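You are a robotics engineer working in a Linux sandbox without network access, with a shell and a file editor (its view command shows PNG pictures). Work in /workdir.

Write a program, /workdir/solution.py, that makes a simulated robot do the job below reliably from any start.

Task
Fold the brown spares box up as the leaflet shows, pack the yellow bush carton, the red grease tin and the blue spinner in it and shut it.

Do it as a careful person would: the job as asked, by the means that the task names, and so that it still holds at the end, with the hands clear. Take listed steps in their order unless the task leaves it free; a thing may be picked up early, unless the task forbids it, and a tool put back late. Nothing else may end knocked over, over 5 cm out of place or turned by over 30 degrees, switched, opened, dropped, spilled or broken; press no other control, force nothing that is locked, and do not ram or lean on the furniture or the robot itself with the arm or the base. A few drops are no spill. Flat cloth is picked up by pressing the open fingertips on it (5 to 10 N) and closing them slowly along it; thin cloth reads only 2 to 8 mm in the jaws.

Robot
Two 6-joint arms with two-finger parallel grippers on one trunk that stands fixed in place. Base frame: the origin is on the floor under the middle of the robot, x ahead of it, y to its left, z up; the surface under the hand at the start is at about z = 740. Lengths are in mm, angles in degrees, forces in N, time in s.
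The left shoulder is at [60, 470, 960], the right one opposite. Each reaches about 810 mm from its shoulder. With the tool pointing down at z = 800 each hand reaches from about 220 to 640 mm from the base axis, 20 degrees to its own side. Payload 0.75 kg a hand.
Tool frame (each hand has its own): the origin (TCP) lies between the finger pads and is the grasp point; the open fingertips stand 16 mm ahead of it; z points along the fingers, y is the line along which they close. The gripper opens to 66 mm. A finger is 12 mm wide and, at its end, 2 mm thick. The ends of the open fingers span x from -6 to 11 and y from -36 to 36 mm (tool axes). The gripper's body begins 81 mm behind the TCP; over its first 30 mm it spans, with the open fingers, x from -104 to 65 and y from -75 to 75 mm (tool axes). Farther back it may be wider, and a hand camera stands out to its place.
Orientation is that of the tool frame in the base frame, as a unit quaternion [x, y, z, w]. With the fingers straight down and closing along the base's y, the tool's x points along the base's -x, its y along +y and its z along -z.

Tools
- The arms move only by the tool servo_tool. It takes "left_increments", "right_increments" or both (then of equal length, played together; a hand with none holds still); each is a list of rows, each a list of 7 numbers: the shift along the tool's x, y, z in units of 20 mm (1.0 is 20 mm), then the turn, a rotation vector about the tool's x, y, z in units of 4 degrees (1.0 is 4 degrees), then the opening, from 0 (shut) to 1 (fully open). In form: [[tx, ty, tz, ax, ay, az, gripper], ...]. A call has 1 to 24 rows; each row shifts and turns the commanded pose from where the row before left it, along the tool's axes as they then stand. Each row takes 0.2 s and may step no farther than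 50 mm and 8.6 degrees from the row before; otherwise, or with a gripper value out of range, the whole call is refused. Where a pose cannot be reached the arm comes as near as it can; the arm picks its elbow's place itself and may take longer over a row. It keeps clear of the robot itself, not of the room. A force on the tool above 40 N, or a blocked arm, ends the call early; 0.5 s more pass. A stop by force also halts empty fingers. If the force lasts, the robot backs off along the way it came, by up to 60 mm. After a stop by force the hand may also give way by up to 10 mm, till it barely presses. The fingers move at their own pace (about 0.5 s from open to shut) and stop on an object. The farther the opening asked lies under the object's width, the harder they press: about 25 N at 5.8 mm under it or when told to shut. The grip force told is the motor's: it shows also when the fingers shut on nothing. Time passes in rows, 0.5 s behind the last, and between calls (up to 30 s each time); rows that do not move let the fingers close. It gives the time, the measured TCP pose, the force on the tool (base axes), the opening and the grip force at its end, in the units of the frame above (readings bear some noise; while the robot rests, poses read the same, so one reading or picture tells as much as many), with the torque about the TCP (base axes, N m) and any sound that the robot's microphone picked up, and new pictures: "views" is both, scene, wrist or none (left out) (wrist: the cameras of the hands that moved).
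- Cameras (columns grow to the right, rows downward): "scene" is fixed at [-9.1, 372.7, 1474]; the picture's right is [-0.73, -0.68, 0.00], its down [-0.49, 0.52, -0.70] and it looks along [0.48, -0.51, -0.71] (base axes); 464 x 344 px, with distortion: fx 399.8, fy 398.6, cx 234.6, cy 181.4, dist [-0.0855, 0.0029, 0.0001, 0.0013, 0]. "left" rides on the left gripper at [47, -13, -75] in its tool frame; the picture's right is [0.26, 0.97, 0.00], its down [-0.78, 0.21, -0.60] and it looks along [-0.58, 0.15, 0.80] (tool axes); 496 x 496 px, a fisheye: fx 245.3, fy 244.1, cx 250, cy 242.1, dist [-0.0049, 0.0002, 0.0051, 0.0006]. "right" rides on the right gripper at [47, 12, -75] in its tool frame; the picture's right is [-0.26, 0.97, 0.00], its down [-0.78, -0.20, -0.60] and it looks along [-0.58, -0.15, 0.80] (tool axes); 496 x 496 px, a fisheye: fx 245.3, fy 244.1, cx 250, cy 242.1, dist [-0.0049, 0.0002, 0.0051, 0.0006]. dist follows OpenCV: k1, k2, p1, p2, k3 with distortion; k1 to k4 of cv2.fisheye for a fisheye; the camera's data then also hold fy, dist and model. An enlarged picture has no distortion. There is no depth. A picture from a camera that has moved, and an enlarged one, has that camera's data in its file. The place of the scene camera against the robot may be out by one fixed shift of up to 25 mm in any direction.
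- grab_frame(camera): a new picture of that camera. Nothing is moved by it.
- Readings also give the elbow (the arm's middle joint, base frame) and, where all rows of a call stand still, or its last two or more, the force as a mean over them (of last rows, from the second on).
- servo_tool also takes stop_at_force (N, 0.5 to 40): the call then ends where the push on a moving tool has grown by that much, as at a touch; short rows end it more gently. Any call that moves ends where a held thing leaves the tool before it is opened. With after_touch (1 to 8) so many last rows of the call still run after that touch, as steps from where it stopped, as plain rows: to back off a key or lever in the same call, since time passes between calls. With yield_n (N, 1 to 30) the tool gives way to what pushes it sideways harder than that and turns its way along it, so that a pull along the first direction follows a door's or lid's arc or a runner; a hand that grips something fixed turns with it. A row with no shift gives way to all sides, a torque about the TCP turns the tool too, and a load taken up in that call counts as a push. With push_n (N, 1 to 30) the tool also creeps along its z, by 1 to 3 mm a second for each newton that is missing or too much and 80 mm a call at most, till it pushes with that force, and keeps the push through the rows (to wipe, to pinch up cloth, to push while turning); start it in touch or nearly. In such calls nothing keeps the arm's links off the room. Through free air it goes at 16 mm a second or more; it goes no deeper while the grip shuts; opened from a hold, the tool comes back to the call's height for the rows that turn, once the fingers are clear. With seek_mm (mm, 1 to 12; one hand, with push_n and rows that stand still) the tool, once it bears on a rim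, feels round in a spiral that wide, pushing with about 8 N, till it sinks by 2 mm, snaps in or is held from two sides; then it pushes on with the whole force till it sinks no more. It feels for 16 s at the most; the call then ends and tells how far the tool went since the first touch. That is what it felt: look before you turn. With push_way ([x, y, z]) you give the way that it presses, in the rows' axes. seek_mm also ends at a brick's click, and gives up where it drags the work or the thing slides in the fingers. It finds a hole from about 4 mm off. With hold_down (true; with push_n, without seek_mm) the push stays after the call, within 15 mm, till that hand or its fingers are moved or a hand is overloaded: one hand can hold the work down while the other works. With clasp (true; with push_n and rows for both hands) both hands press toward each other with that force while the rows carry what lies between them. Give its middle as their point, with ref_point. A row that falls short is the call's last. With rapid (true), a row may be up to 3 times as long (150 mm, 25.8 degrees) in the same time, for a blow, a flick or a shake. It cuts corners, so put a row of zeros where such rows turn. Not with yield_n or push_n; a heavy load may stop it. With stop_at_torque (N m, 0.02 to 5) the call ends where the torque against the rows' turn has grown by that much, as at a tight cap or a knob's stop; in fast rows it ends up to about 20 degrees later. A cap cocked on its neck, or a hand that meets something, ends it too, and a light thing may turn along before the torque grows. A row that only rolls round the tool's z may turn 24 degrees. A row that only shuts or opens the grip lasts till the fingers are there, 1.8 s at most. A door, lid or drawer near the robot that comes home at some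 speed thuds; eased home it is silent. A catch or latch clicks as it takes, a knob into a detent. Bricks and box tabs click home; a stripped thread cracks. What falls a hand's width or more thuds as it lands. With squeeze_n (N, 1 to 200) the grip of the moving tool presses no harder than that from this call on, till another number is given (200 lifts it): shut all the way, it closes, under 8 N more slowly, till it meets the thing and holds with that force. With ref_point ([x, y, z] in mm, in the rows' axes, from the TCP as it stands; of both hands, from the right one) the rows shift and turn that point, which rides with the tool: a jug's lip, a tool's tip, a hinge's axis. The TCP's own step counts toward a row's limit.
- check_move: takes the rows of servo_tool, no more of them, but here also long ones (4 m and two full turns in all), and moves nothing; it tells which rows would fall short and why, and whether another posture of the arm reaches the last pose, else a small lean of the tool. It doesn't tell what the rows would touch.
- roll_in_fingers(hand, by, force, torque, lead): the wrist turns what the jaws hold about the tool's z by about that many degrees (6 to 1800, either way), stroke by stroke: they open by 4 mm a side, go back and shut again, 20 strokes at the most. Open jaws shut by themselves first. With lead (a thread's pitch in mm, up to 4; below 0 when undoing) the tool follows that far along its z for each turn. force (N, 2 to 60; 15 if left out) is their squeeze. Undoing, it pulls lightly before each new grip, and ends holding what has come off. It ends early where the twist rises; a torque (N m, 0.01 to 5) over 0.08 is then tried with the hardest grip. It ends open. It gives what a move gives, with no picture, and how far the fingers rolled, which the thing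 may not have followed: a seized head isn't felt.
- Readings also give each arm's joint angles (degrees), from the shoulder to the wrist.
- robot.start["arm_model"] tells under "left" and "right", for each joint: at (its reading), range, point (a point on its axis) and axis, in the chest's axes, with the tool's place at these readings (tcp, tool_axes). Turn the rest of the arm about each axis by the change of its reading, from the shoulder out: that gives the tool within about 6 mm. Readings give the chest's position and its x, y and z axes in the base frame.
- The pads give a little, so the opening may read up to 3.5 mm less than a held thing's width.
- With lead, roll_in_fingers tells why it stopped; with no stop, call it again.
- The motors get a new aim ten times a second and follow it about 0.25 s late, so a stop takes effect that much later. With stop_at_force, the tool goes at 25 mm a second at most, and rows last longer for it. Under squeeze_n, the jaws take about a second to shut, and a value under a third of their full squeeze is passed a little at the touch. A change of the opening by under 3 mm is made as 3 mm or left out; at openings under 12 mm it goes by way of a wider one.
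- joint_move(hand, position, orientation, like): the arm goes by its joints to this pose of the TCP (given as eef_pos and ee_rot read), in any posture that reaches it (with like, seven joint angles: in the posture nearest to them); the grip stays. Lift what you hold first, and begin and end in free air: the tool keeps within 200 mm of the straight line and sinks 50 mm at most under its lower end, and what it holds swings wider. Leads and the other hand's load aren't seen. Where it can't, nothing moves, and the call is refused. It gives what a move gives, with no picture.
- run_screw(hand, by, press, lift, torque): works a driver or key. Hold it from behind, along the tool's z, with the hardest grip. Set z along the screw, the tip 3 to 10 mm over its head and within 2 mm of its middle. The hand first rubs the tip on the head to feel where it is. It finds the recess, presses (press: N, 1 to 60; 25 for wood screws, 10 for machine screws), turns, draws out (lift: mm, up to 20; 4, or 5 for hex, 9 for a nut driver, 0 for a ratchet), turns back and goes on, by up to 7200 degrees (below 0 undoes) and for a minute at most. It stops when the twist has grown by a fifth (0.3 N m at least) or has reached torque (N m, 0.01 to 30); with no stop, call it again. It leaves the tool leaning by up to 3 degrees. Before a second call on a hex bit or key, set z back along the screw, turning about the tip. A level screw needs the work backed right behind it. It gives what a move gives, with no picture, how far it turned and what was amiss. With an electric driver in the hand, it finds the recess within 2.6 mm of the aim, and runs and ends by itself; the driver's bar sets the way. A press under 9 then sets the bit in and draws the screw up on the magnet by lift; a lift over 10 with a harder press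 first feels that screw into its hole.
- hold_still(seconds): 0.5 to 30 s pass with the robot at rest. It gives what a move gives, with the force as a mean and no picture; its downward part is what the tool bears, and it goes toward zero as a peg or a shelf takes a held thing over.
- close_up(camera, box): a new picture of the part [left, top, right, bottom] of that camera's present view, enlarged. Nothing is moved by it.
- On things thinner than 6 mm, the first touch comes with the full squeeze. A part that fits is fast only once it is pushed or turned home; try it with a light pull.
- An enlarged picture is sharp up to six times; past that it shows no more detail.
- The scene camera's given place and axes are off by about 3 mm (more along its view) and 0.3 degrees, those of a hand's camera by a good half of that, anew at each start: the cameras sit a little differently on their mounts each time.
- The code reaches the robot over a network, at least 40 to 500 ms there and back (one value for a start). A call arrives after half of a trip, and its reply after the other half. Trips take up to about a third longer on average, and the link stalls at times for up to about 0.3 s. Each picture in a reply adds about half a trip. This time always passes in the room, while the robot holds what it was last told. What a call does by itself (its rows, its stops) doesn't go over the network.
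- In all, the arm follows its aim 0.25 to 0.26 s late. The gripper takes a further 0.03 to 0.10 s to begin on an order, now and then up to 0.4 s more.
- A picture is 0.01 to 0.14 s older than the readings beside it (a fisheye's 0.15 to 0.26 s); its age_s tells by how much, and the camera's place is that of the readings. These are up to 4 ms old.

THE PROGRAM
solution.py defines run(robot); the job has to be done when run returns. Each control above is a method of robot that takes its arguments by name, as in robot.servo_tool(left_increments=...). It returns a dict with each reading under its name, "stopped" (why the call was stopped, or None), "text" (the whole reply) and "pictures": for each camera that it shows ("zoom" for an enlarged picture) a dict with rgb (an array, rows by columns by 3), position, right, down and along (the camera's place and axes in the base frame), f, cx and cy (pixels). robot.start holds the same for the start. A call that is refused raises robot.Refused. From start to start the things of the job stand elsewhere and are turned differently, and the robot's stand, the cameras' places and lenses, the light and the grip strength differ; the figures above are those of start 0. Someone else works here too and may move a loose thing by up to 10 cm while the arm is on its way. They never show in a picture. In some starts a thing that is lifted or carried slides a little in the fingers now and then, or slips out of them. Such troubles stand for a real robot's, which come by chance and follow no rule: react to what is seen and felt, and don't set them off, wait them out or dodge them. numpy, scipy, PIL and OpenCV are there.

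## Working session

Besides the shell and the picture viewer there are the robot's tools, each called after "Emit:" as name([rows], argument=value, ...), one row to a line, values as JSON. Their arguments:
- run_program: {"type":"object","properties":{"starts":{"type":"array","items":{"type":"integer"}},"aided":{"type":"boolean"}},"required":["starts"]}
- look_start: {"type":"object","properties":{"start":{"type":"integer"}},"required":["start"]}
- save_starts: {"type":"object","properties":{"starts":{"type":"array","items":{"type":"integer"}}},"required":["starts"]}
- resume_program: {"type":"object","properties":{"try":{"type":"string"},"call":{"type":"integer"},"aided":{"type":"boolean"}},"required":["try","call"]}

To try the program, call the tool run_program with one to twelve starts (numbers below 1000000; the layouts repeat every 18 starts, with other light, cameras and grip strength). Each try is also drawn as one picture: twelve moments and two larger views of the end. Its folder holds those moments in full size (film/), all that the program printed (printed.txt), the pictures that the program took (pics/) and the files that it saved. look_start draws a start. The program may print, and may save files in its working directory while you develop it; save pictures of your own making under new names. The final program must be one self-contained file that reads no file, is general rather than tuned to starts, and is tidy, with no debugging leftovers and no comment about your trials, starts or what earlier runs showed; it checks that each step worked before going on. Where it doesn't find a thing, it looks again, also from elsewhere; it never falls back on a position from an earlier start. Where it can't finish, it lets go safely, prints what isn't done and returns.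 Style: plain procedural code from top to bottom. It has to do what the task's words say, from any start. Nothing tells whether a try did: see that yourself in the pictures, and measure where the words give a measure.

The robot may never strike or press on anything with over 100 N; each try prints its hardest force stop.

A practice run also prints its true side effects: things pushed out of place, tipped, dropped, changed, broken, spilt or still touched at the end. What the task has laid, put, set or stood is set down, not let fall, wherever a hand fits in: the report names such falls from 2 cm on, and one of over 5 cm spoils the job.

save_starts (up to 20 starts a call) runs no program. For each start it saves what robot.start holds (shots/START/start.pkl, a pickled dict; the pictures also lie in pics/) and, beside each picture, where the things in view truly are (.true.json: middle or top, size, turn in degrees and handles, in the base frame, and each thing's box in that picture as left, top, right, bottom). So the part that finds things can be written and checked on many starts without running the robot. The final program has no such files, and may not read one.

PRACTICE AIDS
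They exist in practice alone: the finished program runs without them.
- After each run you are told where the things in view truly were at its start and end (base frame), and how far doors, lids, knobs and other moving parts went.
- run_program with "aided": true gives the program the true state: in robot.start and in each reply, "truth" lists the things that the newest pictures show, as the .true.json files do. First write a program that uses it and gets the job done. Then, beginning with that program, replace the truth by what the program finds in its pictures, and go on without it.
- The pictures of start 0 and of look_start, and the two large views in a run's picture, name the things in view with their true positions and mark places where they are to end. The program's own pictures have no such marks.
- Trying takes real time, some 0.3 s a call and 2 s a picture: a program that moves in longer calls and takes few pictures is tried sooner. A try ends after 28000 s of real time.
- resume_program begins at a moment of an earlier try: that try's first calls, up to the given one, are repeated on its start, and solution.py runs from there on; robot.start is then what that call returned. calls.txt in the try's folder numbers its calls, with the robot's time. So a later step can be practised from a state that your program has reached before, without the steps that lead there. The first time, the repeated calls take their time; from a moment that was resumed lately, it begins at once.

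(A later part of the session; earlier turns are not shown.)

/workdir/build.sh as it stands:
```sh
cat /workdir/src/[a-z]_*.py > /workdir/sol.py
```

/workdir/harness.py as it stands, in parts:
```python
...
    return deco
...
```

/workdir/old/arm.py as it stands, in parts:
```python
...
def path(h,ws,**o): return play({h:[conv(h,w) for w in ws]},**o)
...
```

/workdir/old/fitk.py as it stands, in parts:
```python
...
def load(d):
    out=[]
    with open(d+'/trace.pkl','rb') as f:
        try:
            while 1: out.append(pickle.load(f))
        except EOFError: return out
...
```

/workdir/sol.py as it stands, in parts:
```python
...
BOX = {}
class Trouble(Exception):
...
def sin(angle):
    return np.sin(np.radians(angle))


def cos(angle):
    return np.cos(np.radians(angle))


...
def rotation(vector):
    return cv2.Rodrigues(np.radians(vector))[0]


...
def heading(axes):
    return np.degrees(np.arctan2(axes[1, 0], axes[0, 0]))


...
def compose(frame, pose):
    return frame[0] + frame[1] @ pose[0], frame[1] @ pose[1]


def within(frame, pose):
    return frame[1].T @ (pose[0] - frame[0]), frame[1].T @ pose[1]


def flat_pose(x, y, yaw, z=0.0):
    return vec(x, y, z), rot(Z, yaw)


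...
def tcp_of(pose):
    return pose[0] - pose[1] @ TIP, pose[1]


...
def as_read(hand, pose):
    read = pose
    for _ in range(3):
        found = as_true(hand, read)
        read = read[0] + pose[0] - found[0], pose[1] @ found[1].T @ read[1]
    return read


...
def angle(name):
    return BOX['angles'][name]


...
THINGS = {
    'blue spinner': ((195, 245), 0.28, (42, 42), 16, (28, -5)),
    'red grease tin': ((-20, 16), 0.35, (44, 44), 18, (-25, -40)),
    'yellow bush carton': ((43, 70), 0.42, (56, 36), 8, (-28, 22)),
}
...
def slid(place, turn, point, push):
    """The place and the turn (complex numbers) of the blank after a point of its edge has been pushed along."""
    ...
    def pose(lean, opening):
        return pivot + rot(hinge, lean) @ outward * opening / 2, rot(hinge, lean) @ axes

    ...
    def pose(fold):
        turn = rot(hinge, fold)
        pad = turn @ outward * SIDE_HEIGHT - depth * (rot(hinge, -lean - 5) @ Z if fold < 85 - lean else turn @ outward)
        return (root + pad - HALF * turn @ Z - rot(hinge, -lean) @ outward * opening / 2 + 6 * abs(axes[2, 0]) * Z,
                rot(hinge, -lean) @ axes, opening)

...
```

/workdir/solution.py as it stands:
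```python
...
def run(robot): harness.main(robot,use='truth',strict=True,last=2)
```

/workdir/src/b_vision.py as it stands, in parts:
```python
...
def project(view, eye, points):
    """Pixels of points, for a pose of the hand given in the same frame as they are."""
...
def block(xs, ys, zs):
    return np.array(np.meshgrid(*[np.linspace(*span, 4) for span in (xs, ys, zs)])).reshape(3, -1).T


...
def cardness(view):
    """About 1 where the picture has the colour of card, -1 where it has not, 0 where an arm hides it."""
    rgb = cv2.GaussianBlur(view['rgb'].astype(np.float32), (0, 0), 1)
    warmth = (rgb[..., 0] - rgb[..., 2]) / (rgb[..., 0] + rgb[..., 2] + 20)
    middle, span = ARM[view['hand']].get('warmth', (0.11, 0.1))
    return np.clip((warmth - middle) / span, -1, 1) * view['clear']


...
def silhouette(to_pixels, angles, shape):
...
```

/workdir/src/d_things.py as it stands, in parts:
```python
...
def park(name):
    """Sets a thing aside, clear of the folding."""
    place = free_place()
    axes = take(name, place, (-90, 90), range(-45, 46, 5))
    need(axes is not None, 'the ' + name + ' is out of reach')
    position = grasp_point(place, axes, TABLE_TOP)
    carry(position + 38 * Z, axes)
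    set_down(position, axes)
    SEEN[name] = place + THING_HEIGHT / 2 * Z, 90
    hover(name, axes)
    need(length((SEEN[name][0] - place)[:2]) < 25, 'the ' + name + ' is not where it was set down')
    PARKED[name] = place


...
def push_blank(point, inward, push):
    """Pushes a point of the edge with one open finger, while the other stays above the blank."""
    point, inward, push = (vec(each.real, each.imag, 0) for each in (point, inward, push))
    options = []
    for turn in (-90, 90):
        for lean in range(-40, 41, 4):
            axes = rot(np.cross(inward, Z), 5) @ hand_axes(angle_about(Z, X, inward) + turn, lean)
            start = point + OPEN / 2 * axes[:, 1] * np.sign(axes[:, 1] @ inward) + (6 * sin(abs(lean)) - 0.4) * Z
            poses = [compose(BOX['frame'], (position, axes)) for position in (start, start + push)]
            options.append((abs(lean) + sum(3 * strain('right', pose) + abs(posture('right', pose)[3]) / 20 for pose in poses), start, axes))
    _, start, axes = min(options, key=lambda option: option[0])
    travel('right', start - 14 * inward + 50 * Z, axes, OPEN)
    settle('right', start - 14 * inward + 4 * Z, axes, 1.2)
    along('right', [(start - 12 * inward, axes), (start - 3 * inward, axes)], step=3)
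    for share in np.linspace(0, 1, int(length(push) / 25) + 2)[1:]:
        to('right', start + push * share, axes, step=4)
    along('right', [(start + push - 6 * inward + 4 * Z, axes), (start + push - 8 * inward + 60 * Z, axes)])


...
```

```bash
    position, tilted, _ = pose(start)
    travel('right', position + 14 * outward + 60 * Z, tilted, opening)
    to('right', position + 14 * outward + 25 * Z, tilted)
    settle('right', position + 7 * outward, tilted, 1.2)
    to('right', position, tilted, step=3)
    folds = np.r_[np.arange(start, 45, 3), np.linspace(max(start, 45), end, int((end - max(start, 45)) / 6) + 2)]
    along('right', [(*pose(fold), rot(hinge, fold) @ (3 * Z - np.interp(fold, [30, 60], [5, 0]) * outward)) for fold in folds])
    if dwell:
        to('right', *pose(end))
        wait(dwell)
    along('right', [(*pose(fold), 0 * Z) for fold in np.linspace(end, 70, 8)] + [(pose(70)[0] + 45 * Z,)])


def fold_side(side):
    name = SIDE[side] + ' side'
    root, lean, spot, holder = (vec(81.5, -55, 0), 22, (-35, 50), -30) if side > 0 else (vec(-81.5, -45, 0), 8, (45, 50), -35)
    look('right')
    press('left', vec(*spot, HALF), down(holder))
    look('right')
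    end = 147
    for _ in range(9):
        start = angle(name)
        if start > 84:
            lift_off('left')
            return
        if start < 7:
            crack_side(root, side * X, down(lean, 90 * side))
            look('right', {name: 11})
        elif start < 45:
            sweep_side(root, side * X, down(lean + 4 * (side > 0), 90 * side), start, 120, 8, 0)
            look('right', {name: 58})
        else:
            sweep_side(root, side * X, down(lean + 4 * (side > 0), 90 * side), start, end, 1, 12)
            look('right', {name: 87})
            end = min(end + 5, 157)
    raise Trouble('the ' + name + ' does not stand')


def fold_sides():
    fold_side(-1)
    fold_side(1)


def fold_ear(hand, side, end):
    """Takes an ear from above, turns it well past its place, and lets it come back."""
    name = SIDE[side] + (' front ear' if end > 0 else ' back ear')

    def pose(fold):
        position, axes = on_panel(name, (side * 112.5, end * 119.5), -side * X, -end * Z, {name: fold})
        toward = within(BOX['frame'], (SHOULDER[hand], np.eye(3)))[0] - position
        return position, rot(np.cross(Z, toward), 3 * (side > 0)) @ axes

    for _ in range(3):
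        if angle(name) > 80:
            return
        position, axes = pose(angle(name))
        travel(hand, position + 70 * Z, axes, 30)
        settle(hand, position + 31 * Z, axes, 2)
        settle(hand, position, axes, repeats=1, step=10)
        grip(hand, 0, 16, 5)
        along(hand, [pose(fold) for fold in np.linspace(angle(name), 70, 10)])
        along(hand, [pose(fold) for fold in np.linspace(76, 149, 12)])
        wait(12)
        along(hand, [pose(fold) for fold in np.linspace(149, 88, 8)])
        grip(hand, 20, rows=2)
        to(hand, pose(88)[0] + 60 * Z)
        look(hand, {name: 88})
    need(angle(name) > 80, 'the ' + name + ' does not stay folded')


def fold_front_ears():
    look('left')
    press('right', vec(0, -62, HALF), down(38))
    look('left')
    fold_ear('left', -1, 1)
    fold_ear('left', 1, 1)
    lift_off('right')


def fold_back_ears():
    look('right')
    press('left', vec(0, 83, 50), down(-45, -90), 24)
    look('right')
    fold_ear('right', -1, -1)
    fold_ear('right', 1, -1)
    lift_off('left')


def slip_finger_under(hand, edge, end):
    """One hand tips the box up by its near side, so that the other gets a finger under the flat front or back."""
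    lifter, spot, lean, rise, tipping = ('right', -20, 22, 20, rot(Y, -2) @ rot(X, 3.5)) if end > 0 else ('left', -40, -15, 12, rot(X, -4))
    axes = down(-45 * end)
    lower = 30 * end * rot(X, -45 * end) @ Y
    travel(hand, vec(0, edge + 20 * end, 70) - lower, axes, 60)
    settle(hand, vec(0, edge + 15 * end, 4) - lower, axes, 1.5)
    fold = angle('near side')
    position, holding = vec(-81.5 - 28 * cos(fold), spot, 28 * sin(fold)), rot(Y, fold - 90) @ down(lean, 90 * end)
    travel(lifter, position + 70 * Z, holding, 30)
    settle(lifter, position + 35 * Z, holding, 2)
    settle(lifter, position, holding, repeats=1, step=10)
    grip(lifter, 0, 22, 5)
    need(1.5 < gap(lifter) < 8, 'the near side is not in the fingers')
    to(lifter, position + rise * Z, tipping @ holding, step=5, turn=1)
    to(hand, vec(0, edge - 19 * end, 4) - lower, axes, step=8)
    to(lifter, position, holding, step=5, turn=1)
    grip(lifter, 24, rows=2)
    to(lifter, position + 60 * Z)


def front_pad(folds, distance, clearance):
    """A point outside the inner wall, that far from its crease, and the wall's direction, for the front's three angles."""
    total = np.cumsum(folds)
    steps = zip((*total, total[2] - 90), (51.3, 6.8, distance, clearance))
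    return 86.5 * Y + sum(size * vec(0, cos(way), sin(way)) for way, size in steps), total[2]


def raise_front():
    def pose(folds, push):
        pad, way = front_pad(folds, 34, 2)
        lean = np.interp(folds[0], [30, 86], [-45, -5])
        return pad - 30 * rot(X, lean) @ Y, down(lean), 60, push * rot(X, way) @ Z

    slip_finger_under('left', 195, 1)
    look('right', {'front wall': 4})
    press('right', vec(0, -30, HALF), down(38))
    for folds in ((8, 14, 22, 32), (42, 54, 66), (76, 86)):
        along('left', [pose((fold, 6, 5), 2) for fold in folds])
    wait(5)
    along('left', [pose((fold, 0, 0), 0) for fold in (75, 60, 45, 38)])
    position, axes = tip('left')
    along('left', [(position - 40 * axes[:, 2],), (vec(0, 200, 150),)])


def roll_front():
    """Stands the front wall up against the ears and rolls its top and the inner wall over them."""
    def pose(folds, distance, lean, push, clearance=2.5, behind=np.inf):
        pad, way = front_pad(folds, distance, clearance)
        opening = min(60, behind - pad[1])
        return pad + opening / 2 * rot(X, -lean) @ Y, down(-lean), opening, push * rot(X, way) @ Z * [0, way < 200, 1]

    folds = [angle(name) for name in ('front wall', 'wall top', 'inner wall')]
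    position, axes = pose(folds, 38, 30, 0, 12)[:2]
    travel('left', vec(0, position[1] + 40, 150), axes, 60)
    to('left', position + 40 * Y + 20 * Z, axes)
    settle('left', position, axes, 1.5)
    along('left', [pose((folds[0] + (88 - folds[0]) * share, 5, 5), 38, 30 - 10 * share, 2.5) for share in np.linspace(0, 1, 5)])
    for top in (14, 24, 36, 50, 65, 80, 92):
        to('left', *pose((90, top, 12), np.interp(top, [30, 90], [38, 30]), np.interp(top, [14, 80], [20, 0]), 3.5))
    for stage in (((22, 28), (34, 28)), ((44, 30), (54, 32)), ((62, 34),)):
        along('left', [pose((90, 92, inner), distance, 0, 4, behind=89) for inner, distance in stage], squeeze_n=25)


def seat_front():
    """Pinches the double wall shut and slides the inner wall down till its tabs are in their slots."""
    def lean_by(lean):
        to('left', vec(0, 88, height) - gap('left') / 2 * rot(X, -lean) @ Y, down(-lean), 0, -5 * Z, rest=3)

    to('left', vec(0, 76, 14), down(), 0, -5 * Z, rest=4, squeeze_n=200)
    height = tip('left')[0][2]
    for lean in (3, 6, 9, 12, 15):
        lean_by(lean)
        if gap('left') < 12:
            break
    lean_by(6)
    lean_by(0)
    to('left', vec(0, 83.1, height), down(), 0, -5 * Z, squeeze_n=9, rest=3)
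    for force in (12, 20, 28):
        to('left', vec(0, 83.1, tip('left')[0][2] - 2), down(), 0, -force * Z, rest=2)
    to('left', load=0 * Z)
    grip('left', 16, 9, 3)
    grip('left', 30, rows=3)
    to('left', vec(0, 83, 110))


def fold_front():
    look('left')
    raise_front()
    look('left', {'front wall': 45, 'wall top': 3, 'inner wall': 3})
    need(angle('front wall') > 25, 'the front wall did not rise')
    roll_front()
    seat_front()
    look('left', {'front wall': 90, 'wall top': 83, 'inner wall': 96})
    need(angle('front wall') + angle('wall top') + angle('inner wall') > 258, 'the inner wall did not stay down')
    lift_off('right')


def fold_back():
    def pose(fold, push):
        lean = np.interp(fold, [30, 90], [45, 35])
        normal = vec(0, sin(fold), cos(fold))
        pad = -86.5 * Y + 238 * vec(0, -cos(fold), sin(fold)) + normal * (push * np.interp(fold, [0, 17, 90], [0, -40, -25]) - 2)
        return pad + 30 * rot(X, lean) @ Y, down(lean), 60, push * normal

    look('right')
    slip_finger_under('right', -344, -1)
    look('left', {'back wall': 2})
    press('left', vec(0, 20, HALF), down(-22))
    for folds in ((20, 26, 34, 44), (54, 66, 78), (88, 97, 102)):
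        along('right', [pose(fold, 1) for fold in folds])
    wait(12)
    along('right', [pose(fold, 0) for fold in (80, 70, 60, 50, 44)])
    position, axes = tip('right')
    along('right', [(position - 50 * axes[:, 2],), (vec(0, -340, 280),)])
    BOX['lid is up'] = True
    look('right', {'back wall': 38})
    need(angle('back wall') > 25, 'the back wall did not rise')


def fold_wing(side):
    """Takes a wing from the lid's end and turns it well past square, with a fresh grip half way."""
    name = SIDE[side] + ' wing'
    backs, first_slant, slant, end = ((45, 58), 12, 33, 159) if side > 0 else ((60, 55), 22, 33, 159)

    def pose(fold, back, slant):
        return on_panel(name, (side * 113, -271), vec(sin(-side * slant), cos(slant), 0), Z, {name: fold, 'back wall': back, 'lid': 0})

    start, back = angle(name), angle('back wall')
    position, axes = pose(start, back, 0 if start < 50 else slant)
    travel('right', position - 120 * axes[:, 2], axes, 44)
    settle('right', position - 70 * axes[:, 2], axes, 2)
    to('right', position, axes, step=15)
    if start < 50:
        along('right', [(*pose(start, back + (backs[0] - back) * share, first_slant * share), 44 - 34 * share) for share in np.linspace(0, 1, 5)])
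        settle('right', *pose(start, backs[0], first_slant), repeats=1)
        grip('right', 0, 20)
        along('right', [pose(fold, backs[0], first_slant) for fold in np.linspace(start, 76, 11)])
        along('right', [(*pose(70, backs[0], first_slant), 8), pose(70, backs[0], slant)])
        settle('right', *pose(70, backs[0], slant), repeats=1)
    grip('right', 0)
    for folds in (np.linspace(76, 130, 9), (136, 142, 148), (152, end)):
        along('right', [pose(fold, np.interp(fold, [76, 150], backs), slant) for fold in folds])
    wait(9)
    along('right', [pose(end * (1 - 0.4 * share), backs[1] + (back + 6 - backs[1]) * share, slant) for share in np.linspace(0, 1, 9)])
    grip('right', 30, rows=2)
    position, axes = tip('right')
    to('right', position - 100 * axes[:, 2])
    look('right', {name: 92, 'back wall': back})


def fold_tuck():
    def pose(fold, back):
        return on_panel('tuck flap', (0, -328), vec(sin(15), cos(15), 0), Z, {'tuck flap': fold, 'back wall': back, 'lid': 0})

    start, back, end, low = angle('tuck flap'), angle('back wall'), 132, 26
    position, axes = pose(start, back)
    travel('right', position - 90 * axes[:, 2], axes, 44)
    settle('right', position - 30 * axes[:, 2], axes, 2)
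    to('right', position, axes, step=15)
    grip('right', 0, 20)
    along('right', [pose(fold, back) for fold in np.linspace(start, 80, 12)])
    along('right', [pose(80 + (end - 80) * share, back + (low - back) * share) for share in np.linspace(0, 1, 9)])
    wait(8)
    along('right', [pose(end * (1 - 0.4 * share), low + (back + 4 - low) * share) for share in np.linspace(0, 1, 8)])
    grip('right', 30, rows=2)
    position, axes = tip('right')
    to('right', position - 50 * axes[:, 2])
    look('right', {'tuck flap': 78, 'back wall': back})


def hold_by_front():
    press('left', vec(0, 85, 53), down(-35), 24)


def fold_lid_flaps():
    for side in (1, -1):
        for _ in range(3):
            if angle(SIDE[side] + ' wing') < 88:
                fold_wing(side)
        need(angle(SIDE[side] + ' wing') >= 88, 'the ' + SIDE[side] + ' wing does not stay folded')
    lift_off('left')
    hold_by_front()
    for _ in range(3):
        if angle('tuck flap') < 68:
            fold_tuck()
    need(angle('tuck flap') >= 68, 'the tuck flap does not stay folded')


def shut_lid():
    """The right hand pushes the lid over; the left guides the tuck flap in behind the front wall."""
    def pose(back, lid, push=1.0, clearance=2):
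        origin, axes = panel_frames(angles_with({'back wall': back, 'lid': lid}))['lid']
        return (origin + axes @ vec(0, -273, -clearance), down(np.interp(back + lid, [40, 90, 130, 180], [84, 62, 48, 35])),
                0, push * axes @ Z)

    look('left')
    hold_by_front()
    look('right')
    back = angle('back wall')
    position, axes = pose(back, 0, 0, 14)[:2]
    travel('right', vec(0, -350, 260), down(55), 0)
    travel('right', position - 80 * Y + 20 * Z, axes)
    along('right', [(position - 60 * Y, axes), (position, axes)])
    along('right', [pose(fold, 0) for fold in np.linspace(back, 88, 9)])
    for folds in ((8, 16, 26), (32, 36), (40, 44), (48, 52)):
        along('right', [pose(90, fold, 1.5) for fold in folds])
    to('left', load=0 * Z)
    along('left', [(vec(0, 100, 65),), (vec(0, 108, 82), down(-60))])
    along('right', [pose(90, fold, 1.5) for fold in (60, 70)])
    to('left', vec(0, 70, 80), down(-60), step=8)
    move({'left': [(vec(0, 74, 62), down(-60))], 'right': [pose(90, 78, 2)]}, step=5)
    to('left', vec(0, 130, 90), down(-60))
    for fold in (83, 87):
        to('right', *pose(90, fold, 2))
    to('right', tip('right')[0] + 30 * Z, load=0 * Z, step=5)
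    BOX['lid is up'] = False
    rest('left')
    look('right', {'back wall': 89, 'lid': 91, 'tuck flap': 88})
    need(angle('back wall') + angle('lid') > 174, 'the lid did not stay down')


EOF
cat > src/f_run.py <<'EOF'
# ---------------------------------------------------------------- the job

def let_go():
    """Frees both hands from whatever they hold or press on, and takes them to their resting places."""
    for hand in HANDS:
        ARM[hand]['carries'] = None
        to(hand, load=0 * Z)
        grip(hand, min(gap(hand) + 14, OPEN))
        position, axes = tip(hand, ROOM)
        position = position - 45 * axes[:, 2]
        along(hand, [(position,), (vec(*position[:2], max(position[2], REST_POSE[hand][0][2] - 60)),)], frame=ROOM)
        rest(hand)


STEPS = [('finding the blank', get_bearings),
         ('clearing the board', clear_the_board),
         ('bringing the blank within reach', place_blank),
         ('folding the sides', fold_sides),
         ('folding the front ears', fold_front_ears),
         ('folding the front wall', fold_front),
         ('folding the back ears', fold_back_ears),
         ('folding the back wall', fold_back),
         ('folding the wings and the tuck flap', fold_lid_flaps),
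         ('packing the three things', pack_things),
         ('shutting the lid', shut_lid)]


def begin(robot):
    LINK.update(robot=robot, reply=robot.start, clicks=0)
    BOX.update({'frame': flat_pose(420, -150, 0, FLOOR), 'angles': dict.fromkeys(PANELS, 0.0), 'lid is up': False})
    for store in (SIGHTS, TOUCHES, PLACES, SEEN, PARKED):
        store.clear()
    for hand in HANDS:
        ARM[hand] = {'command': reading(hand), 'opening': OPEN, 'load': np.zeros(6), 'carries': None,
                     'errors': np.zeros(len(ERROR_SPREAD))}


def attempt(words, step):
    """Does a step, up to three times. Tells whether it worked."""
    for _ in range(3):
        try:
            step()
            return True
        except (Trouble, LINK['robot'].Refused) as trouble:
            print(f'While {words}: {trouble}.')
        for _ in range(3):
            try:
                let_go()
                break
            except (Trouble, LINK['robot'].Refused) as trouble:
                print(f'While letting go: {trouble}.')
    return False


def run(robot):
    begin(robot)
    for index, (words, step) in enumerate(STEPS):
        if not attempt(words, step):
            print('Not done: ' + ', '.join(words for words, _ in STEPS[index:]) + '.')
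            return
    for hand in HANDS:
        rest(hand)
    print('The box is folded, packed and shut.')
EOF
sh build.sh
cat > harness.py <<'EOF'
"""development wrapper: logging, truth, saved views, resume"""
import sys, os, pickle, traceback, time, types, json
import numpy as np
np.set_printoptions(precision=1, suppress=True, linewidth=220)
if not os.path.exists('sol_used.py'): open('sol_used.py','w').write(open('/workdir/sol.py').read())
P=types.ModuleType('sol'); exec(compile(open('sol_used.py').read(),'sol_used.py','exec'),P.__dict__)
D=dict(n=0,seen={},truth={},offset=None,views=0)
SHORT={'right side':'sN','left side':'sF','right front ear':'eNF','left front ear':'eFF','right back ear':'eNB','left back ear':'eFB','front wall':'fw','wall top':'top','inner wall':'in','back wall':'bk','lid':'lid','right lid wing':'wN','left lid wing':'wF','lid flap':'tk'}
LONG={k:k.replace('right','near').replace('left','far').replace('lid wing','wing').replace('lid flap','tuck flap') for k in SHORT}
BRIEF={LONG[k]:v for k,v in SHORT.items()}
STORES=('ARM','BOX','SIGHTS','TOUCHES','PLACES','SEEN','PARKED')
def log(*a):
    with open('log.txt','a') as f: print(*a,file=f)
def note(r):
    if r.get('truth'):
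        D['truth']={t['name'].replace('brown spares box ','').replace('brown spares ',''):t for t in r['truth']}; D['seen'].update(D['truth'])
def true_frame():
    T=D['truth']
    if 'box' not in T: return None
    b=T['box']; A=[0]; B=[complex(*b['centre'][:2])]; ys=[np.radians(b['yaw']%360-180)]
    for k,uv,z in(('right side',-81.5,1j),('left side',81.5,-1j),('front wall',86.5j,1),('back wall',-86.5j,-1)):
        if k in T: A.append(uv); B.append(complex(*T[k]['pivot'][:2])); ys.append(np.angle(complex(*T[k]['axis'][:2])/z))
    A=np.array(A); B=np.array(B); y=np.mean(ys)
    if len(A)>3: y=(y+np.angle(((B-B.mean())*np.conj(A-A.mean())).sum()))/2
    t=(B-np.exp(1j*y)*A).mean(); return P.flat_pose(t.real,t.imag,np.degrees(y),P.FLOOR)
def own_frame():
    F=true_frame()
    return F if F is None or D['offset'] is None else P.compose(D['offset'],F)
def true_angles(): return {LONG[k]:t['now'] for k,t in D['seen'].items() if k in LONG}
def brief():
    T=D['truth']; F=own_frame(); s=''
    if F is not None:
        w=P.within(P.BOX['frame'],F); s=f"box{w[0][0]:.0f},{w[0][1]:.0f},{P.heading(w[1]):.0f}"+(f" t{T['box']['tilt']}" if T['box']['tilt'] else '')
    ch={k:t['now'] for k,t in T.items() if k in SHORT and abs(t['now']-D.setdefault('told',{}).get(k,0))>=1.5}; D['told'].update(ch)
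    return s+' '+' '.join(f"{SHORT[k]}={v:.0f}" for k,v in sorted(ch.items()))
def where(): return '>'.join(f.name for f in traceback.extract_stack() if f.filename=='sol_used.py' and f.name not in('run','attempt','move','to','along','play','call','wait')).split('>',1)[-1]
def _grid(x,y,z,s=14): return np.array(np.meshgrid(*[np.linspace(a,b,int((b-a)/s)+2) for a,b in(x,y,z)])).reshape(3,-1).T
BODY=np.vstack([_grid((-30,30),(-75,75),(-125,-81)),_grid((-112,0),(-25,25),(-150,-84)),_grid((30,65),(-35,35),(-130,-70)),_grid((-35,35),(-35,35),(-230,-125))])
def cloud(t,R,g):
    f=[[x*np.interp(b,[0,62,97],[5,31,31])+3.5*(b<10),s*(g/2+y),16-b] for b in range(0,97,8) for x in(-1,0,1) for s in(-1,1) for y in(b*.087,min(2+b*.45,26))]
    return t-R@P.TIP+np.vstack([f,BODY])@R.T
def patch(name):
    def deco(f):
        old=getattr(P,name); setattr(P,name,lambda *a,**k:f(old,*a,**k))
    return deco
@patch('call')
def _(old,control,**k):
    r=old(control,**k); D['n']+=1; note(r)
    ex=[l for l in r['text'].split('\n') if control=='servo_tool' and not l.startswith(('left_','right_','time','chest','left joints','right joints','stops so far'))]
    if ex: log('   >>',D['n'],' | '.join(ex)[:160])
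    return r
@patch('commands_for')
def _(old,h,path):
    from scipy.spatial import cKDTree
    o='left' if h=='right' else 'right'; t=cKDTree(cloud(*P.tip(o,P.ROOM),P.gap(o))); cl=[cloud(*w[:3]) for w in path[::3]+path[-1:]]
    m=min(t.query(c[::3])[0].min() for c in cl); b=np.vstack([c[-len(BODY):] for c in cl]); J=np.array([P.posture(h,w[:2]) for w in path[::2]+path[-1:]])
    w=[f'{n}={v:.0f}' for n,v,bad in(('hands',m,m<15),('low',b[:,2].min()-748,b[:,2].min()<758),('plat',np.r_[999,b[b[:,2]<838,0]].min(),np.r_[999,b[b[:,2]<838,0]].min()<195),
       ('Lmax',J[:,0].max(),J[:,0].max()>580),('Lmin',J[:,0].min(),J[:,0].min()<235),('fr',abs(J[:,1]).max(),abs(J[:,1]).max()>170),('pitch',J[:,2].max(),J[:,2].max()>122),('pitch',J[:,2].min(),J[:,2].min()<10),('roll',abs(J[:,3]).max(),abs(J[:,3]).max()>173)) if bad]
    if w: log('   !!',h,where(),*w)
    D.setdefault('goal',{})[h]=path[-1]
    return old(h,path)
def status(h):
    p,R=P.tip(h); e=P.BOX['frame'][1].T@(P.tip(h,P.ROOM)[0]-D['goal'][h][0]); r=P.LINK['reply']
    log(D['n'],where(),h[0],p.round(),'e',e,'Fz',round(r[h+'_ft_force'][2]),'g',P.gap(h),'|',brief())
@patch('move')
def _(old,w,*a,**k):
    try: old(w,*a,**k)
    finally:
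        for h in w: status(h)
@patch('grip')
def _(old,h,*a,**k): old(h,*a,**k); status(h)
@patch('picture')
def _(old,h):
    v=old(h); D['views']+=1; v['id']=D['n']
    pickle.dump(dict(view={k:(x.astype(np.uint8) if k=='clear' else x) for k,x in v.items()},where=where(),frame=P.BOX['frame'],angles=dict(P.BOX['angles']),own=own_frame(),true=true_angles(),now=D['truth'],offset=D['offset'],arm=P.ARM[h]),open(f'view_{D["n"]:04d}.pkl','wb'))
    return v
@patch('solve_errors')
def _(old):
    m=old(); F=true_frame()
    if F is not None: G=P.BOX['frame']; R=G[1]@F[1].T; D['offset']=(G[0]-R@F[0],R)
    log('## cal',m,*[P.ARM[h]['errors'] for h in P.HANDS],'off',None if F is None else P.difference(P.BOX['frame'],F)[[0,1,5]])
    pickle.dump((P.SIGHTS,P.TOUCHES,P.PLACES,F),open('sights.pkl','wb')); return m
@patch('measure')
def _(old,view,expected):
    pickle.dump(expected,open(f'expect_{view["id"]:04d}.pkl','wb')); F=own_frame(); A=true_angles(); ok=True
    if D['use']!='truth': ok=old(view,expected)
    elif F is not None: P.BOX['frame']=F; P.BOX['angles'].update({**expected,**{k:A[k] for k in A if k not in expected or any(LONG[t]==k for t in D['truth'] if t in LONG)}})
    B=P.BOX['angles']; G=P.BOX['frame']
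    log('## look',view['id'],view['hand'][0],ok,G[0][:2],round(P.heading(G[1]),1),'err',None if F is None else P.difference(G,F)[[0,1,5]],' '.join(f"{BRIEF[k]}={B[k]:.0f}"+(f"({A[k]:.0f})" if k in A and abs(A[k]-B[k])>1.5 else '') for k in BRIEF if k in expected or k in A and abs(A[k]-B[k])>2.5))
    return ok
@patch('spot_thing')
def _(old,view,name,mid,half):
    r=old(view,name,mid,half); t=D['truth'].get(name)
    if r is not None or half[0]<200: log('## spot',view['id'],name,None if r is None else (r[0].round(),round(r[1])),*(['err',r[0]-t['centre'],round((r[1]-t['yaw']+90)%180-90) if 'carton' in name else '','tilt',t['tilt']] if t and r is not None else []))
    return r
@patch('let_go')
def _(old):
    e=sys.exc_info(); log('## LET GO')
    if D['strict']: raise SystemError('strict')
    old()
@patch('need')
def _(old,ok,why):
    if not ok: log('## TROUBLE',D['n'],where(),why)
    old(ok,why)
@patch('attempt')
def _(old,words,step):
    k=[s[0] for s in P.STEPS].index(words)
    if k<D['first']: return True
    pickle.dump(({s:getattr(P,s) for s in STORES},D),open(f'state_{k}.pkl','wb')); log('== step',k,words,'call',D['n'],'t',P.LINK['reply']['time'],'cpu',round(time.process_time()))
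    if k>D['last']: raise SystemError('last')
    return old(words,step)
@patch('begin')
def _(old,robot):
    old(robot); note(robot.start)
    if D['resume']:
        opts={k:D[k] for k in('use','strict','first','last','resume')}; st,d=pickle.load(open(f'/workdir/runs/{D["resume"]}/state_{D["first"]}.pkl','rb')); D.update(d); D.update(opts)
        for s,v in st.items():
            x=getattr(P,s); x.clear(); x.update(v) if isinstance(x,dict) else x.extend(v)
P.print=lambda *a:(print(*a),log('## PRINT',*a))
def main(robot,use='vision',strict=False,first=0,last=99,resume=None):
    """resume: run number; the start is taken from this folder's name"""
    if resume: resume=f'{resume:03d}_'+os.path.basename(os.getcwd()).split('_')[1]
    D.update(use=use,strict=strict,first=first,last=last,resume=resume)
    try: P.run(robot)
    except Exception as e: log('## EXC',repr(e),[f'{x.name}:{x.lineno}' for x in traceback.extract_tb(e.__traceback__) if x.filename=='sol_used.py' or not isinstance(e,SystemError)][-6:])
    log('== end',D['n'],P.LINK['reply']['time'],'cpu',round(time.process_time()),' '.join(f'{BRIEF[k]}={v:.0f}' for k,v in true_angles().items()))
EOF
cat > setrun.sh <<'EOF'
sh /workdir/build.sh; printf "import os, sys; os.environ['OMP_NUM_THREADS']=os.environ['OPENBLAS_NUM_THREADS']='1'; sys.path.insert(0,'/workdir')\nimport harness\ndef run(robot): harness.main(robot,$1)\n" > /workdir/solution.py; python3 -c "import sys; sys.path.insert(0,'/workdir'); import sol"
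EOF
sh setrun.sh "use='truth',strict=True,last=2"; python3 -m pyflakes sol.py 2>/dev/null | head
```

```text
(no output)
```

Emit:
run_program(starts=[1,2], aided=true)

```text
start 1: the program ran to its end; ended at 10 s after 7 calls; force stops 0; side effects: none; picture: runs/085_start1/film.png
truly, at the start (base frame, mm): brown spares box middle [444.0, -206.0, 749.0], turned 180.0 degrees; yellow bush carton middle [610.0, 48.0, 758.0], turned -142.0 degrees; brown spares box inside top [444.0, -208.0, 751.0], turned 180.0 degrees; red grease tin middle [434.0, 106.0, 758.0], turned -144.0 degrees; blue spinner middle [320.0, 90.0, 758.0], turned -81.0 degrees; brown spares box right front ear middle [338.0, -93.0, 749.0], turned to -0.0 degrees (shut 90.0, open 0.0); brown spares box right side middle [337.0, -206.0, 749.0], turned to -0.0 degrees (shut 90.0, open 0.0); brown spares box front wall middle [445.0, -94.0, 749.0], turned to -0.0 degrees (shut 90.0, open 0.0); brown spares box inner wall middle [445.0, -37.0, 749.0], turned to 0.0 degrees (shut 90.0, open 0.0); brown spares box wall top middle [445.0, -65.0, 749.0], turned to -0.0 degrees (shut 90.0, open 0.0); brown spares box right back ear middle [337.0, -317.0, 749.0], turned to 0.0 degrees (shut 90.0, open 0.0); black work board middle [444.0, -253.0, 744.0], turned -90.0 degrees; brown spares box back wall middle [444.0, -318.0, 749.0], turned to -0.0 degrees (shut 90.0, open 0.0); brown spares box left front ear middle [552.0, -94.0, 749.0], turned to -0.0 degrees (shut 90.0, open 0.0); purple plug middle [543.0, 241.0, 746.0], turned 90.0 degrees; brown spares box left side middle [552.0, -207.0, 749.0], turned to -0.0 degrees (shut 90.0, open 0.0)
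truly, at the end (base frame, mm): brown spares box middle [444.0, -206.0, 749.0], turned 180.0 degrees; yellow bush carton middle [610.0, 48.0, 758.0], turned -142.0 degrees; brown spares box inside top [444.0, -208.0, 751.0], turned 180.0 degrees; red grease tin middle [434.0, 106.0, 758.0], turned -144.0 degrees; blue spinner middle [320.0, 90.0, 758.0], turned -81.0 degrees; brown spares box back wall middle [444.0, -318.0, 749.0], turned to -0.0 degrees (shut 90.0, open 0.0); black work board middle [444.0, -253.0, 744.0], turned -90.0 degrees; brown spares box right back ear middle [337.0, -317.0, 749.0], turned to 0.0 degrees (shut 90.0, open 0.0); brown spares box right side middle [337.0, -206.0, 749.0], turned to -0.0 degrees (shut 90.0, open 0.0); brown spares box left back ear middle [551.0, -319.0, 749.0], turned to 0.0 degrees (shut 90.0, open 0.0); brown spares box left side middle [552.0, -207.0, 749.0], turned to -0.0 degrees (shut 90.0, open 0.0); brown spares box lid middle [443.0, -425.0, 749.0], turned to 0.0 degrees (shut 90.0, open 0.0); brown spares box right lid wing middle [346.0, -428.0, 749.0], turned to 0.0 degrees (shut 90.0, open 0.0); brown spares box front wall middle [445.0, -94.0, 749.0], turned to -0.0 degrees (shut 90.0, open 0.0); brown spares box left lid wing middle [540.0, -429.0, 749.0], turned to 0.0 degrees (shut 90.0, open 0.0); brown spares box right front ear middle [338.0, -93.0, 749.0], turned to -0.0 degrees (shut 90.0, open 0.0)
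truly, parts that move: brown spares box right front ear turns from 90 (shut) to 0 (open) degrees: -0 at the start, -0 to -0 on the way, -0 at the end; brown spares box right side turns from 90 (shut) to 0 (open) degrees: -0 at the start, -0 to -0 on the way, -0 at the end; brown spares box front wall turns from 90 (shut) to 0 (open) degrees: -0 at the start, -0 to -0 on the way, -0 at the end; brown spares box inner wall turns from 90 (shut) to 0 (open) degrees: 0 at the start, 0 to 0 on the way, 0 at the end; brown spares box wall top turns from 90 (shut) to 0 (open) degrees: -0 at the start, -0 to -0 on the way, -0 at the end; brown spares box right back ear turns from 90 (shut) to 0 (open) degrees: 0 at the start, 0 to 0 on the way, 0 at the end; brown spares box back wall turns from 90 (shut) to 0 (open) degrees: -0 at the start, -0 to -0 on the way, -0 at the end; brown spares box left front ear turns from 90 (shut) to 0 (open) degrees: -0 at the start, -0 to -0 on the way, -0 at the end

start 2: the program ran to its end; ended at 10 s after 7 calls; force stops 0; side effects: none; picture: runs/085_start2/film.png
truly, at the start (base frame, mm): brown spares box middle [493.0, -263.0, 749.0], turned -180.0 degrees; yellow bush carton middle [503.0, -4.0, 758.0], turned 1.0 degrees; brown spares box inside top [493.0, -265.0, 751.0], turned -180.0 degrees; red grease tin middle [467.0, 133.0, 758.0], turned 124.0 degrees; blue spinner middle [300.0, 7.0, 758.0], turned 158.0 degrees; brown spares box right front ear middle [385.0, -152.0, 749.0], turned to -0.0 degrees (shut 90.0, open 0.0); brown spares box right side middle [386.0, -264.0, 749.0], turned to -0.0 degrees (shut 90.0, open 0.0); black work board middle [449.0, -239.0, 744.0], turned -88.0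 degrees; brown spares box front wall middle [492.0, -151.0, 749.0], turned to -0.0 degrees (shut 90.0, open 0.0); brown spares box wall top middle [492.0, -122.0, 749.0], turned to -0.0 degrees (shut 90.0, open 0.0); brown spares box inner wall middle [492.0, -94.0, 749.0], turned to -0.0 degrees (shut 90.0, open 0.0); brown spares box right back ear middle [387.0, -376.0, 749.0], turned to 0.0 degrees (shut 90.0, open 0.0); brown spares box back wall middle [494.0, -376.0, 749.0], turned to -0.0 degrees (shut 90.0, open 0.0); brown spares box left front ear middle [599.0, -150.0, 749.0], turned to -0.0 degrees (shut 90.0, open 0.0); brown spares box left side middle [600.0, -263.0, 749.0], turned to -0.0 degrees (shut 90.0, open 0.0); purple plug middle [543.0, 241.0, 746.0], turned 90.0 degrees
truly, at the end (base frame, mm): brown spares box middle [493.0, -263.0, 749.0], turned -180.0 degrees; yellow bush carton middle [503.0, -4.0, 758.0], turned 1.0 degrees; brown spares box inside top [493.0, -265.0, 751.0], turned -180.0 degrees; red grease tin middle [467.0, 133.0, 758.0], turned 124.0 degrees; blue spinner middle [300.0, 7.0, 758.0], turned 158.0 degrees; brown spares box back wall middle [494.0, -376.0, 749.0], turned to -0.0 degrees (shut 90.0, open 0.0); black work board middle [449.0, -239.0, 744.0], turned -88.0 degrees; brown spares box left side middle [600.0, -263.0, 749.0], turned to -0.0 degrees (shut 90.0, open 0.0); brown spares box right side middle [386.0, -264.0, 749.0], turned to -0.0 degrees (shut 90.0, open 0.0); brown spares box left back ear middle [601.0, -374.0, 749.0], turned to 0.0 degrees (shut 90.0, open 0.0); brown spares box right back ear middle [387.0, -376.0, 749.0], turned to 0.0 degrees (shut 90.0, open 0.0); brown spares box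 front wall middle [492.0, -151.0, 749.0], turned to -0.0 degrees (shut 90.0, open 0.0); brown spares box lid middle [495.0, -483.0, 749.0], turned to 0.0 degrees (shut 90.0, open 0.0); brown spares box wall top middle [492.0, -122.0, 749.0], turned to -0.0 degrees (shut 90.0, open 0.0); brown spares box left front ear middle [599.0, -150.0, 749.0], turned to -0.0 degrees (shut 90.0, open 0.0); brown spares box right front ear middle [385.0, -152.0, 749.0], turned to -0.0 degrees (shut 90.0, open 0.0)
truly, parts that move: brown spares box right front ear turns from 90 (shut) to 0 (open) degrees: -0 at the start, -0 to -0 on the way, -0 at the end; brown spares box right side turns from 90 (shut) to 0 (open) degrees: -0 at the start, -0 to -0 on the way, -0 at the end; brown spares box front wall turns from 90 (shut) to 0 (open) degrees: -0 at the start, -0 to -0 on the way, -0 at the end; brown spares box wall top turns from 90 (shut) to 0 (open) degrees: -0 at the start, -0 to -0 on the way, -0 at the end; brown spares box inner wall turns from 90 (shut) to 0 (open) degrees: -0 at the start, -0 to -0 on the way, -0 at the end; brown spares box right back ear turns from 90 (shut) to 0 (open) degrees: 0 at the start, 0 to 0 on the way, 0 at the end; brown spares box back wall turns from 90 (shut) to 0 (open) degrees: -0 at the start, -0 to -0 on the way, -0 at the end; brown spares box left front ear turns from 90 (shut) to 0 (open) degrees: -0 at the start, -0 to -0 on the way, -0 at the end
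```

```bash
cd /workdir; for d in runs/085*; do echo $d; grep -E '^(##|==|   )' $d/log.txt | cut -c1-260 | tail -50; tail -5 $d/printed.txt; done
```

```text
runs/085_start1
== step 0 finding the blank call 0 t 0.0 cpu 1
## EXC error("OpenCV(4.12.0) /io/opencv/modules/imgproc/src/templmatch.cpp:1168: error: (-215:Assertion failed) (depth == CV_8U || depth == CV_32F) && type == _templ.type() && _img.dims() <= 2 in function 'matchTemplate'\n") ['_:111', 'attempt:1482', 'get_bear
== end 7 9.8 cpu 1 eNF=-0 sN=-0 fw=-0 in=0 top=-0 eNB=0 bk=-0 eFF=-0 sF=-0 eFB=0 lid=0 wN=0 wF=0
runs/085_start2
== step 0 finding the blank call 0 t 0.0 cpu 1
## EXC error("OpenCV(4.12.0) /io/opencv/modules/imgproc/src/templmatch.cpp:1168: error: (-215:Assertion failed) (depth == CV_8U || depth == CV_32F) && type == _templ.type() && _img.dims() <= 2 in function 'matchTemplate'\n") ['_:111', 'attempt:1482', 'get_bear
== end 7 9.4 cpu 1 eNF=-0 sN=-0 fw=-0 top=-0 in=-0 eNB=0 bk=-0 eFF=-0 sF=-0 eFB=0 lid=0
```

```bash
cd /workdir; wc -l src/*.py sol.py
python3 - <<'EOF'
s=open('src/b_vision.py').read()
s=s.replace("return np.clip((warmth - middle) / span, -1, 1) * view['clear']","return np.float32(np.clip((warmth - middle) / span, -1, 1) * view['clear'])")
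open('src/b_vision.py','w').write(s)
EOF
cat > fake.py <<'EOF'
"""offline smoke test: ideal arms, drawn pictures, no physics"""
import os,sys,shutil,pickle,json; shutil.rmtree('/tmp/f/000_start0',ignore_errors=True); os.makedirs('/tmp/f/000_start0'); os.chdir('/tmp/f/000_start0'); sys.path.insert(0,'/workdir')
import numpy as np, cv2, harness; from harness import P,D,patch,log
from scipy.spatial.transform import Rotation as Rot
k=int(sys.argv[1]); st=pickle.load(open(f'/workdir/shots/{k}/start.pkl','rb')); T={}
for c in('scene','left','right'): T.update({t['name']:t for t in json.load(open(f'/workdir/shots/{k}/pics/000_{c}.true.json'))['things']})
b=T['brown spares box']; W=dict(F=P.flat_pose(*b['centre'][:2],b['yaw']%360-180,P.FLOOR),it={n:P.flat_pose(*T[n]['centre'][:2],T[n]['yaw'],758) for n in P.THINGS},held=None)
COL=dict(zip(P.THINGS,((50,90,200),(200,40,30),(230,200,40))))
class R:
    class Refused(Exception): pass
    def __init__(s):
        s.start=dict(st,text=''); s.cmd={h:(np.array(st[h+'_eef_pos']),Rot.from_quat(st[h+'_ee_rot']).as_matrix()) for h in P.HANDS}; s.pose=dict(s.cmd); s.g=dict(left=66.,right=66.); s.t=0
        s.mount={h:P.within(s.cmd[h],(np.array(q['position']),np.column_stack([q[a] for a in('right','down','along')]))) for h in P.HANDS for q in[st['pictures'][h]]}
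    def reply(s):
        r=dict(text='',stopped=None,time=round(s.t))
        for h in P.HANDS: r.update({h+'_eef_pos':s.pose[h][0],h+'_ee_rot':Rot.from_matrix(s.pose[h][1]).as_quat(),h+'_finger_gap':round(s.g[h],1),h+'_ft_force':[0,0,0]})
        return r
    def hold_still(s,seconds): s.t+=seconds; return s.reply()
    def servo_tool(s,squeeze_n=None,**k):
        for a,rows in k.items():
            h=a.split('_')[0]; json.dumps(rows); assert 1<=len(rows)<=24
            for r in np.array(rows):
                assert np.linalg.norm(r[:3])*20<=50 and np.linalg.norm(r[3:6])*4<=8.6 and 0<=r[6]<=1
                s.cmd[h]=P.compose(s.cmd[h],(r[:3]*20,P.rotation(r[3:6]*4)))
            s.pose[h]=P.as_read(h,P.tcp_of(D['goal'][h][:2])); s.g[h]=max(r[6]*66,3)
            if h=='left':
                n=[n for n in P.THINGS if np.linalg.norm(W['it'][n][0]-s.pose[h][0])<25] if not W['held'] else None
                if n and r[6]==0: W['held']=n[0],P.within(s.pose[h],W['it'][n[0]])
                if W['held']:
                    n,o=W['held']; W['it'][n]=P.compose(s.pose[h],o)
                    if r[6]>0: W['held']=None
                    else: s.g[h]=np.abs(o[1][1,:2])@P.THINGS[n][2] if 'carton' in n else 43
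        s.t+=.2*len(rows)+.8; return s.reply()
    def grab_frame(s,camera):
        q=dict(st['pictures'][camera]); v=dict(q,mount=s.mount[camera]); e=s.pose[camera]; c=P.compose(e,v['mount']); q.update(position=c[0],right=c[1][:,0],down=c[1][:,1],along=c[1][:,2])
        m=P.silhouette(lambda p:P.project(v,P.within(W['F'],e),p),P.BOX['angles'],(496,496)); m=cv2.GaussianBlur(m,(0,0),.8)[...,None]**1.6; im=np.uint8(m*[200,160,110]+(1-m)*[80,80,84]).copy()
        for n,(p,A) in W['it'].items():
            l,w=P.THINGS[n][2]; pts=P.block((-l/2,l/2),(-w/2,w/2),(-10,10)) if l!=w else np.array([(l/2*P.cos(a),l/2*P.sin(a),z) for a in range(0,360,15) for z in(-10,10)])
            cv2.fillConvexPoly(im,cv2.convexHull(np.int32(P.project(v,e,p+pts@A.T).round())),COL[n])
        q['rgb']=im; return dict(text='',pictures={camera:q})
@patch('push_blank')
def _(old,pt,inw,push):
    old(pt,inw,push); F=W['F']; t=np.exp(1j*np.radians(P.heading(F[1]))); p,t=P.slid(complex(*F[0][:2]),t,pt,t*push); W['F']=P.flat_pose(p.real,p.imag,np.degrees(np.angle(t)),P.FLOOR)
harness.true_frame=lambda:W['F']
@patch('need')
def _(old,ok,why):
    if not ok: log('## need',harness.where(),why)
harness.main(R(),use='truth',strict=True,last=int(sys.argv[2]) if len(sys.argv)>2 else 99)
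EOF
sh build.sh; time python3 fake.py 1; grep -E '^(##|==|   )' /tmp/f/000_start0/log.txt | grep -v -E '## (look|spot)' | uniq | cut -c1-200
```

```text
   376 src/a_motion.py
   261 src/b_vision.py
   140 src/c_look.py
   286 src/d_things.py
   377 src/e_fold.py
    63 src/f_run.py
  1503 sol.py
  3006 total
== step 0 finding the blank call 0 t 0.0 cpu 1
   >> 1 
## EXC KeyError('box') ['travel:346', 'along:313', '<lambda>:44', '_:69', 'status:64', 'brief:33']
== end 1 2 cpu 1 
real	0m0.703s
user	0m0.750s
sys	0m0.095s
```

```bash
cd /workdir; sed -i "s/if T\['box'\]\['tilt'\] else/if T.get('box',{}).get('tilt') else/; s/and not l.startswith/and l and not l.startswith/" harness.py; time python3 fake.py 1; grep -E '^(##|==|   )' /tmp/f/000_start0/log.txt | grep -v -E '## (look|spot)' | uniq | cut -c1-200
```

```text
== step 0 finding the blank call 0 t 0.0 cpu 1
## EXC KeyError('told') ['travel:346', 'along:313', '<lambda>:44', '_:69', 'status:64', 'brief:34']
== end 1 2 cpu 1 
real	0m0.731s
user	0m0.818s
sys	0m0.074s
```

```bash
cd /workdir; sed -i "s/^D=dict(n=0,/D=dict(told={},n=0,/" harness.py; time python3 fake.py 1; grep -E '^(##|==|   )' /tmp/f/000_start0/log.txt | grep -v -E '## (look|spot)' | uniq | cut -c1-200
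```

```text
The box is folded, packed and shut.
== step 0 finding the blank call 0 t 0.0 cpu 1
## cal [0.1 0.2 0.4 0.2 0.2 0.3 0.3 0.3 0.4 0.6] [ 0.   0.2 -0.2  0.   0.1 -0.  -0.  -0.4  0.3 -0.  -0.  -0.5  0.   0.  -0. ] [-0.1 -0.   0.  -0.  -0.  -0.1  0.   0.4  0.3  0.1  0.   0.5 -0.  -0.  -0.
== step 1 clearing the board call 44 t 64 cpu 4
   !! left park>take low=2
   !! left park>set_down>settle low=10
   !! left park>set_down low=2
== step 2 bringing the blank within reach call 115 t 172 cpu 7
## cal [0.1 0.2 0.6 0.2 0.2 0.3 0.2 0.2 0.5 0.8 0.3 0.1 0.3 0.3 0.1 0.3 0.3 0.5 0.2 0.1 0.4 0.2 0.2 0.2 0.3] [ 0.   0.   0.   0.  -0.   0.  -0.  -0.3  0.3 -0.1  0.1  0.   0.   0.   0. ] [-0.  -0.   0.
== step 3 folding the sides call 214 t 329 cpu 13
   !! right fold_side>sweep_side>settle plat=189
   !! right fold_side>sweep_side plat=192
== step 4 folding the front ears call 298 t 504 cpu 14
== step 5 folding the front wall call 337 t 599 cpu 15
== step 6 folding the back ears call 399 t 696 cpu 16
== step 7 folding the back wall call 438 t 795 cpu 16
== step 8 folding the wings and the tuck flap call 469 t 856 cpu 17
   !! right fold_wing>settle Lmin=227
   !! right fold_wing Lmin=224
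   !! right fold_wing Lmin=223
== step 9 packing the three things call 529 t 998 cpu 18
== step 10 shutting the lid call 611 t 1121 cpu 19
## PRINT The box is folded, packed and shut.
== end 645 1172 cpu 20 
real	0m19.971s
user	0m19.481s
sys	0m0.466s
```

```bash
cd /workdir; sed -i 's/range(-45, 46, 5)/range(-38, 27, 4)/; s/for lean in range(-40, 41, 4):/for lean in range(-36, 25, 4):/' src/d_things.py; sh setrun.sh "use='truth',strict=True"
for k in 1 2 3 6 7 9 10 13 14 15 17 0; do python3 fake.py $k 2 >/dev/null; echo $k $(grep -E '^(##|   )' /tmp/f/000_start0/log.txt | grep -v -E '## (look|spot|cal)' | uniq | cut -c1-100); done
cat > rep.sh <<'EOF'
# rep.sh run [pattern] [lines]
for d in /workdir/runs/$1_*; do echo "--- ${d##*/}"; grep -E "${2:-^(## (TROUBLE|EXC|PRINT)|== end|   )}" $d/log.txt | sed -E 's/ +/ /g' | uniq | cut -c1-${4:-200} | tail -${3:-12}; done
EOF
```

```text
1 ## need park the yellow bush carton is out of reach ## EXC TypeError("'NoneType' object is not subscriptable") ['<lambda>:44', '_:111', 'attempt:1482',
2 ## PRINT While clearing the board: the yellow bush carton was not seen steadily. ## LET GO ## EXC SystemError('strict') ['run:1498', 'attempt:1488']
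3 ## EXC SystemError('last') ['run:1498']
6 ## EXC SystemError('last') ['run:1498']
7 ## EXC SystemError('last') ['run:1498']
9 ## EXC SystemError('last') ['run:1498']
10 ## EXC SystemError('last') ['run:1498']
13 ## EXC SystemError('last') ['run:1498']
14 ## EXC SystemError('last') ['run:1498']
15 !! right square_blank>push_blank>travel Lmax=580 ## EXC SystemError('last') ['run:1498']
17 ## EXC SystemError('last') ['run:1498']
0 ## EXC SystemError('last') ['run:1498']
```

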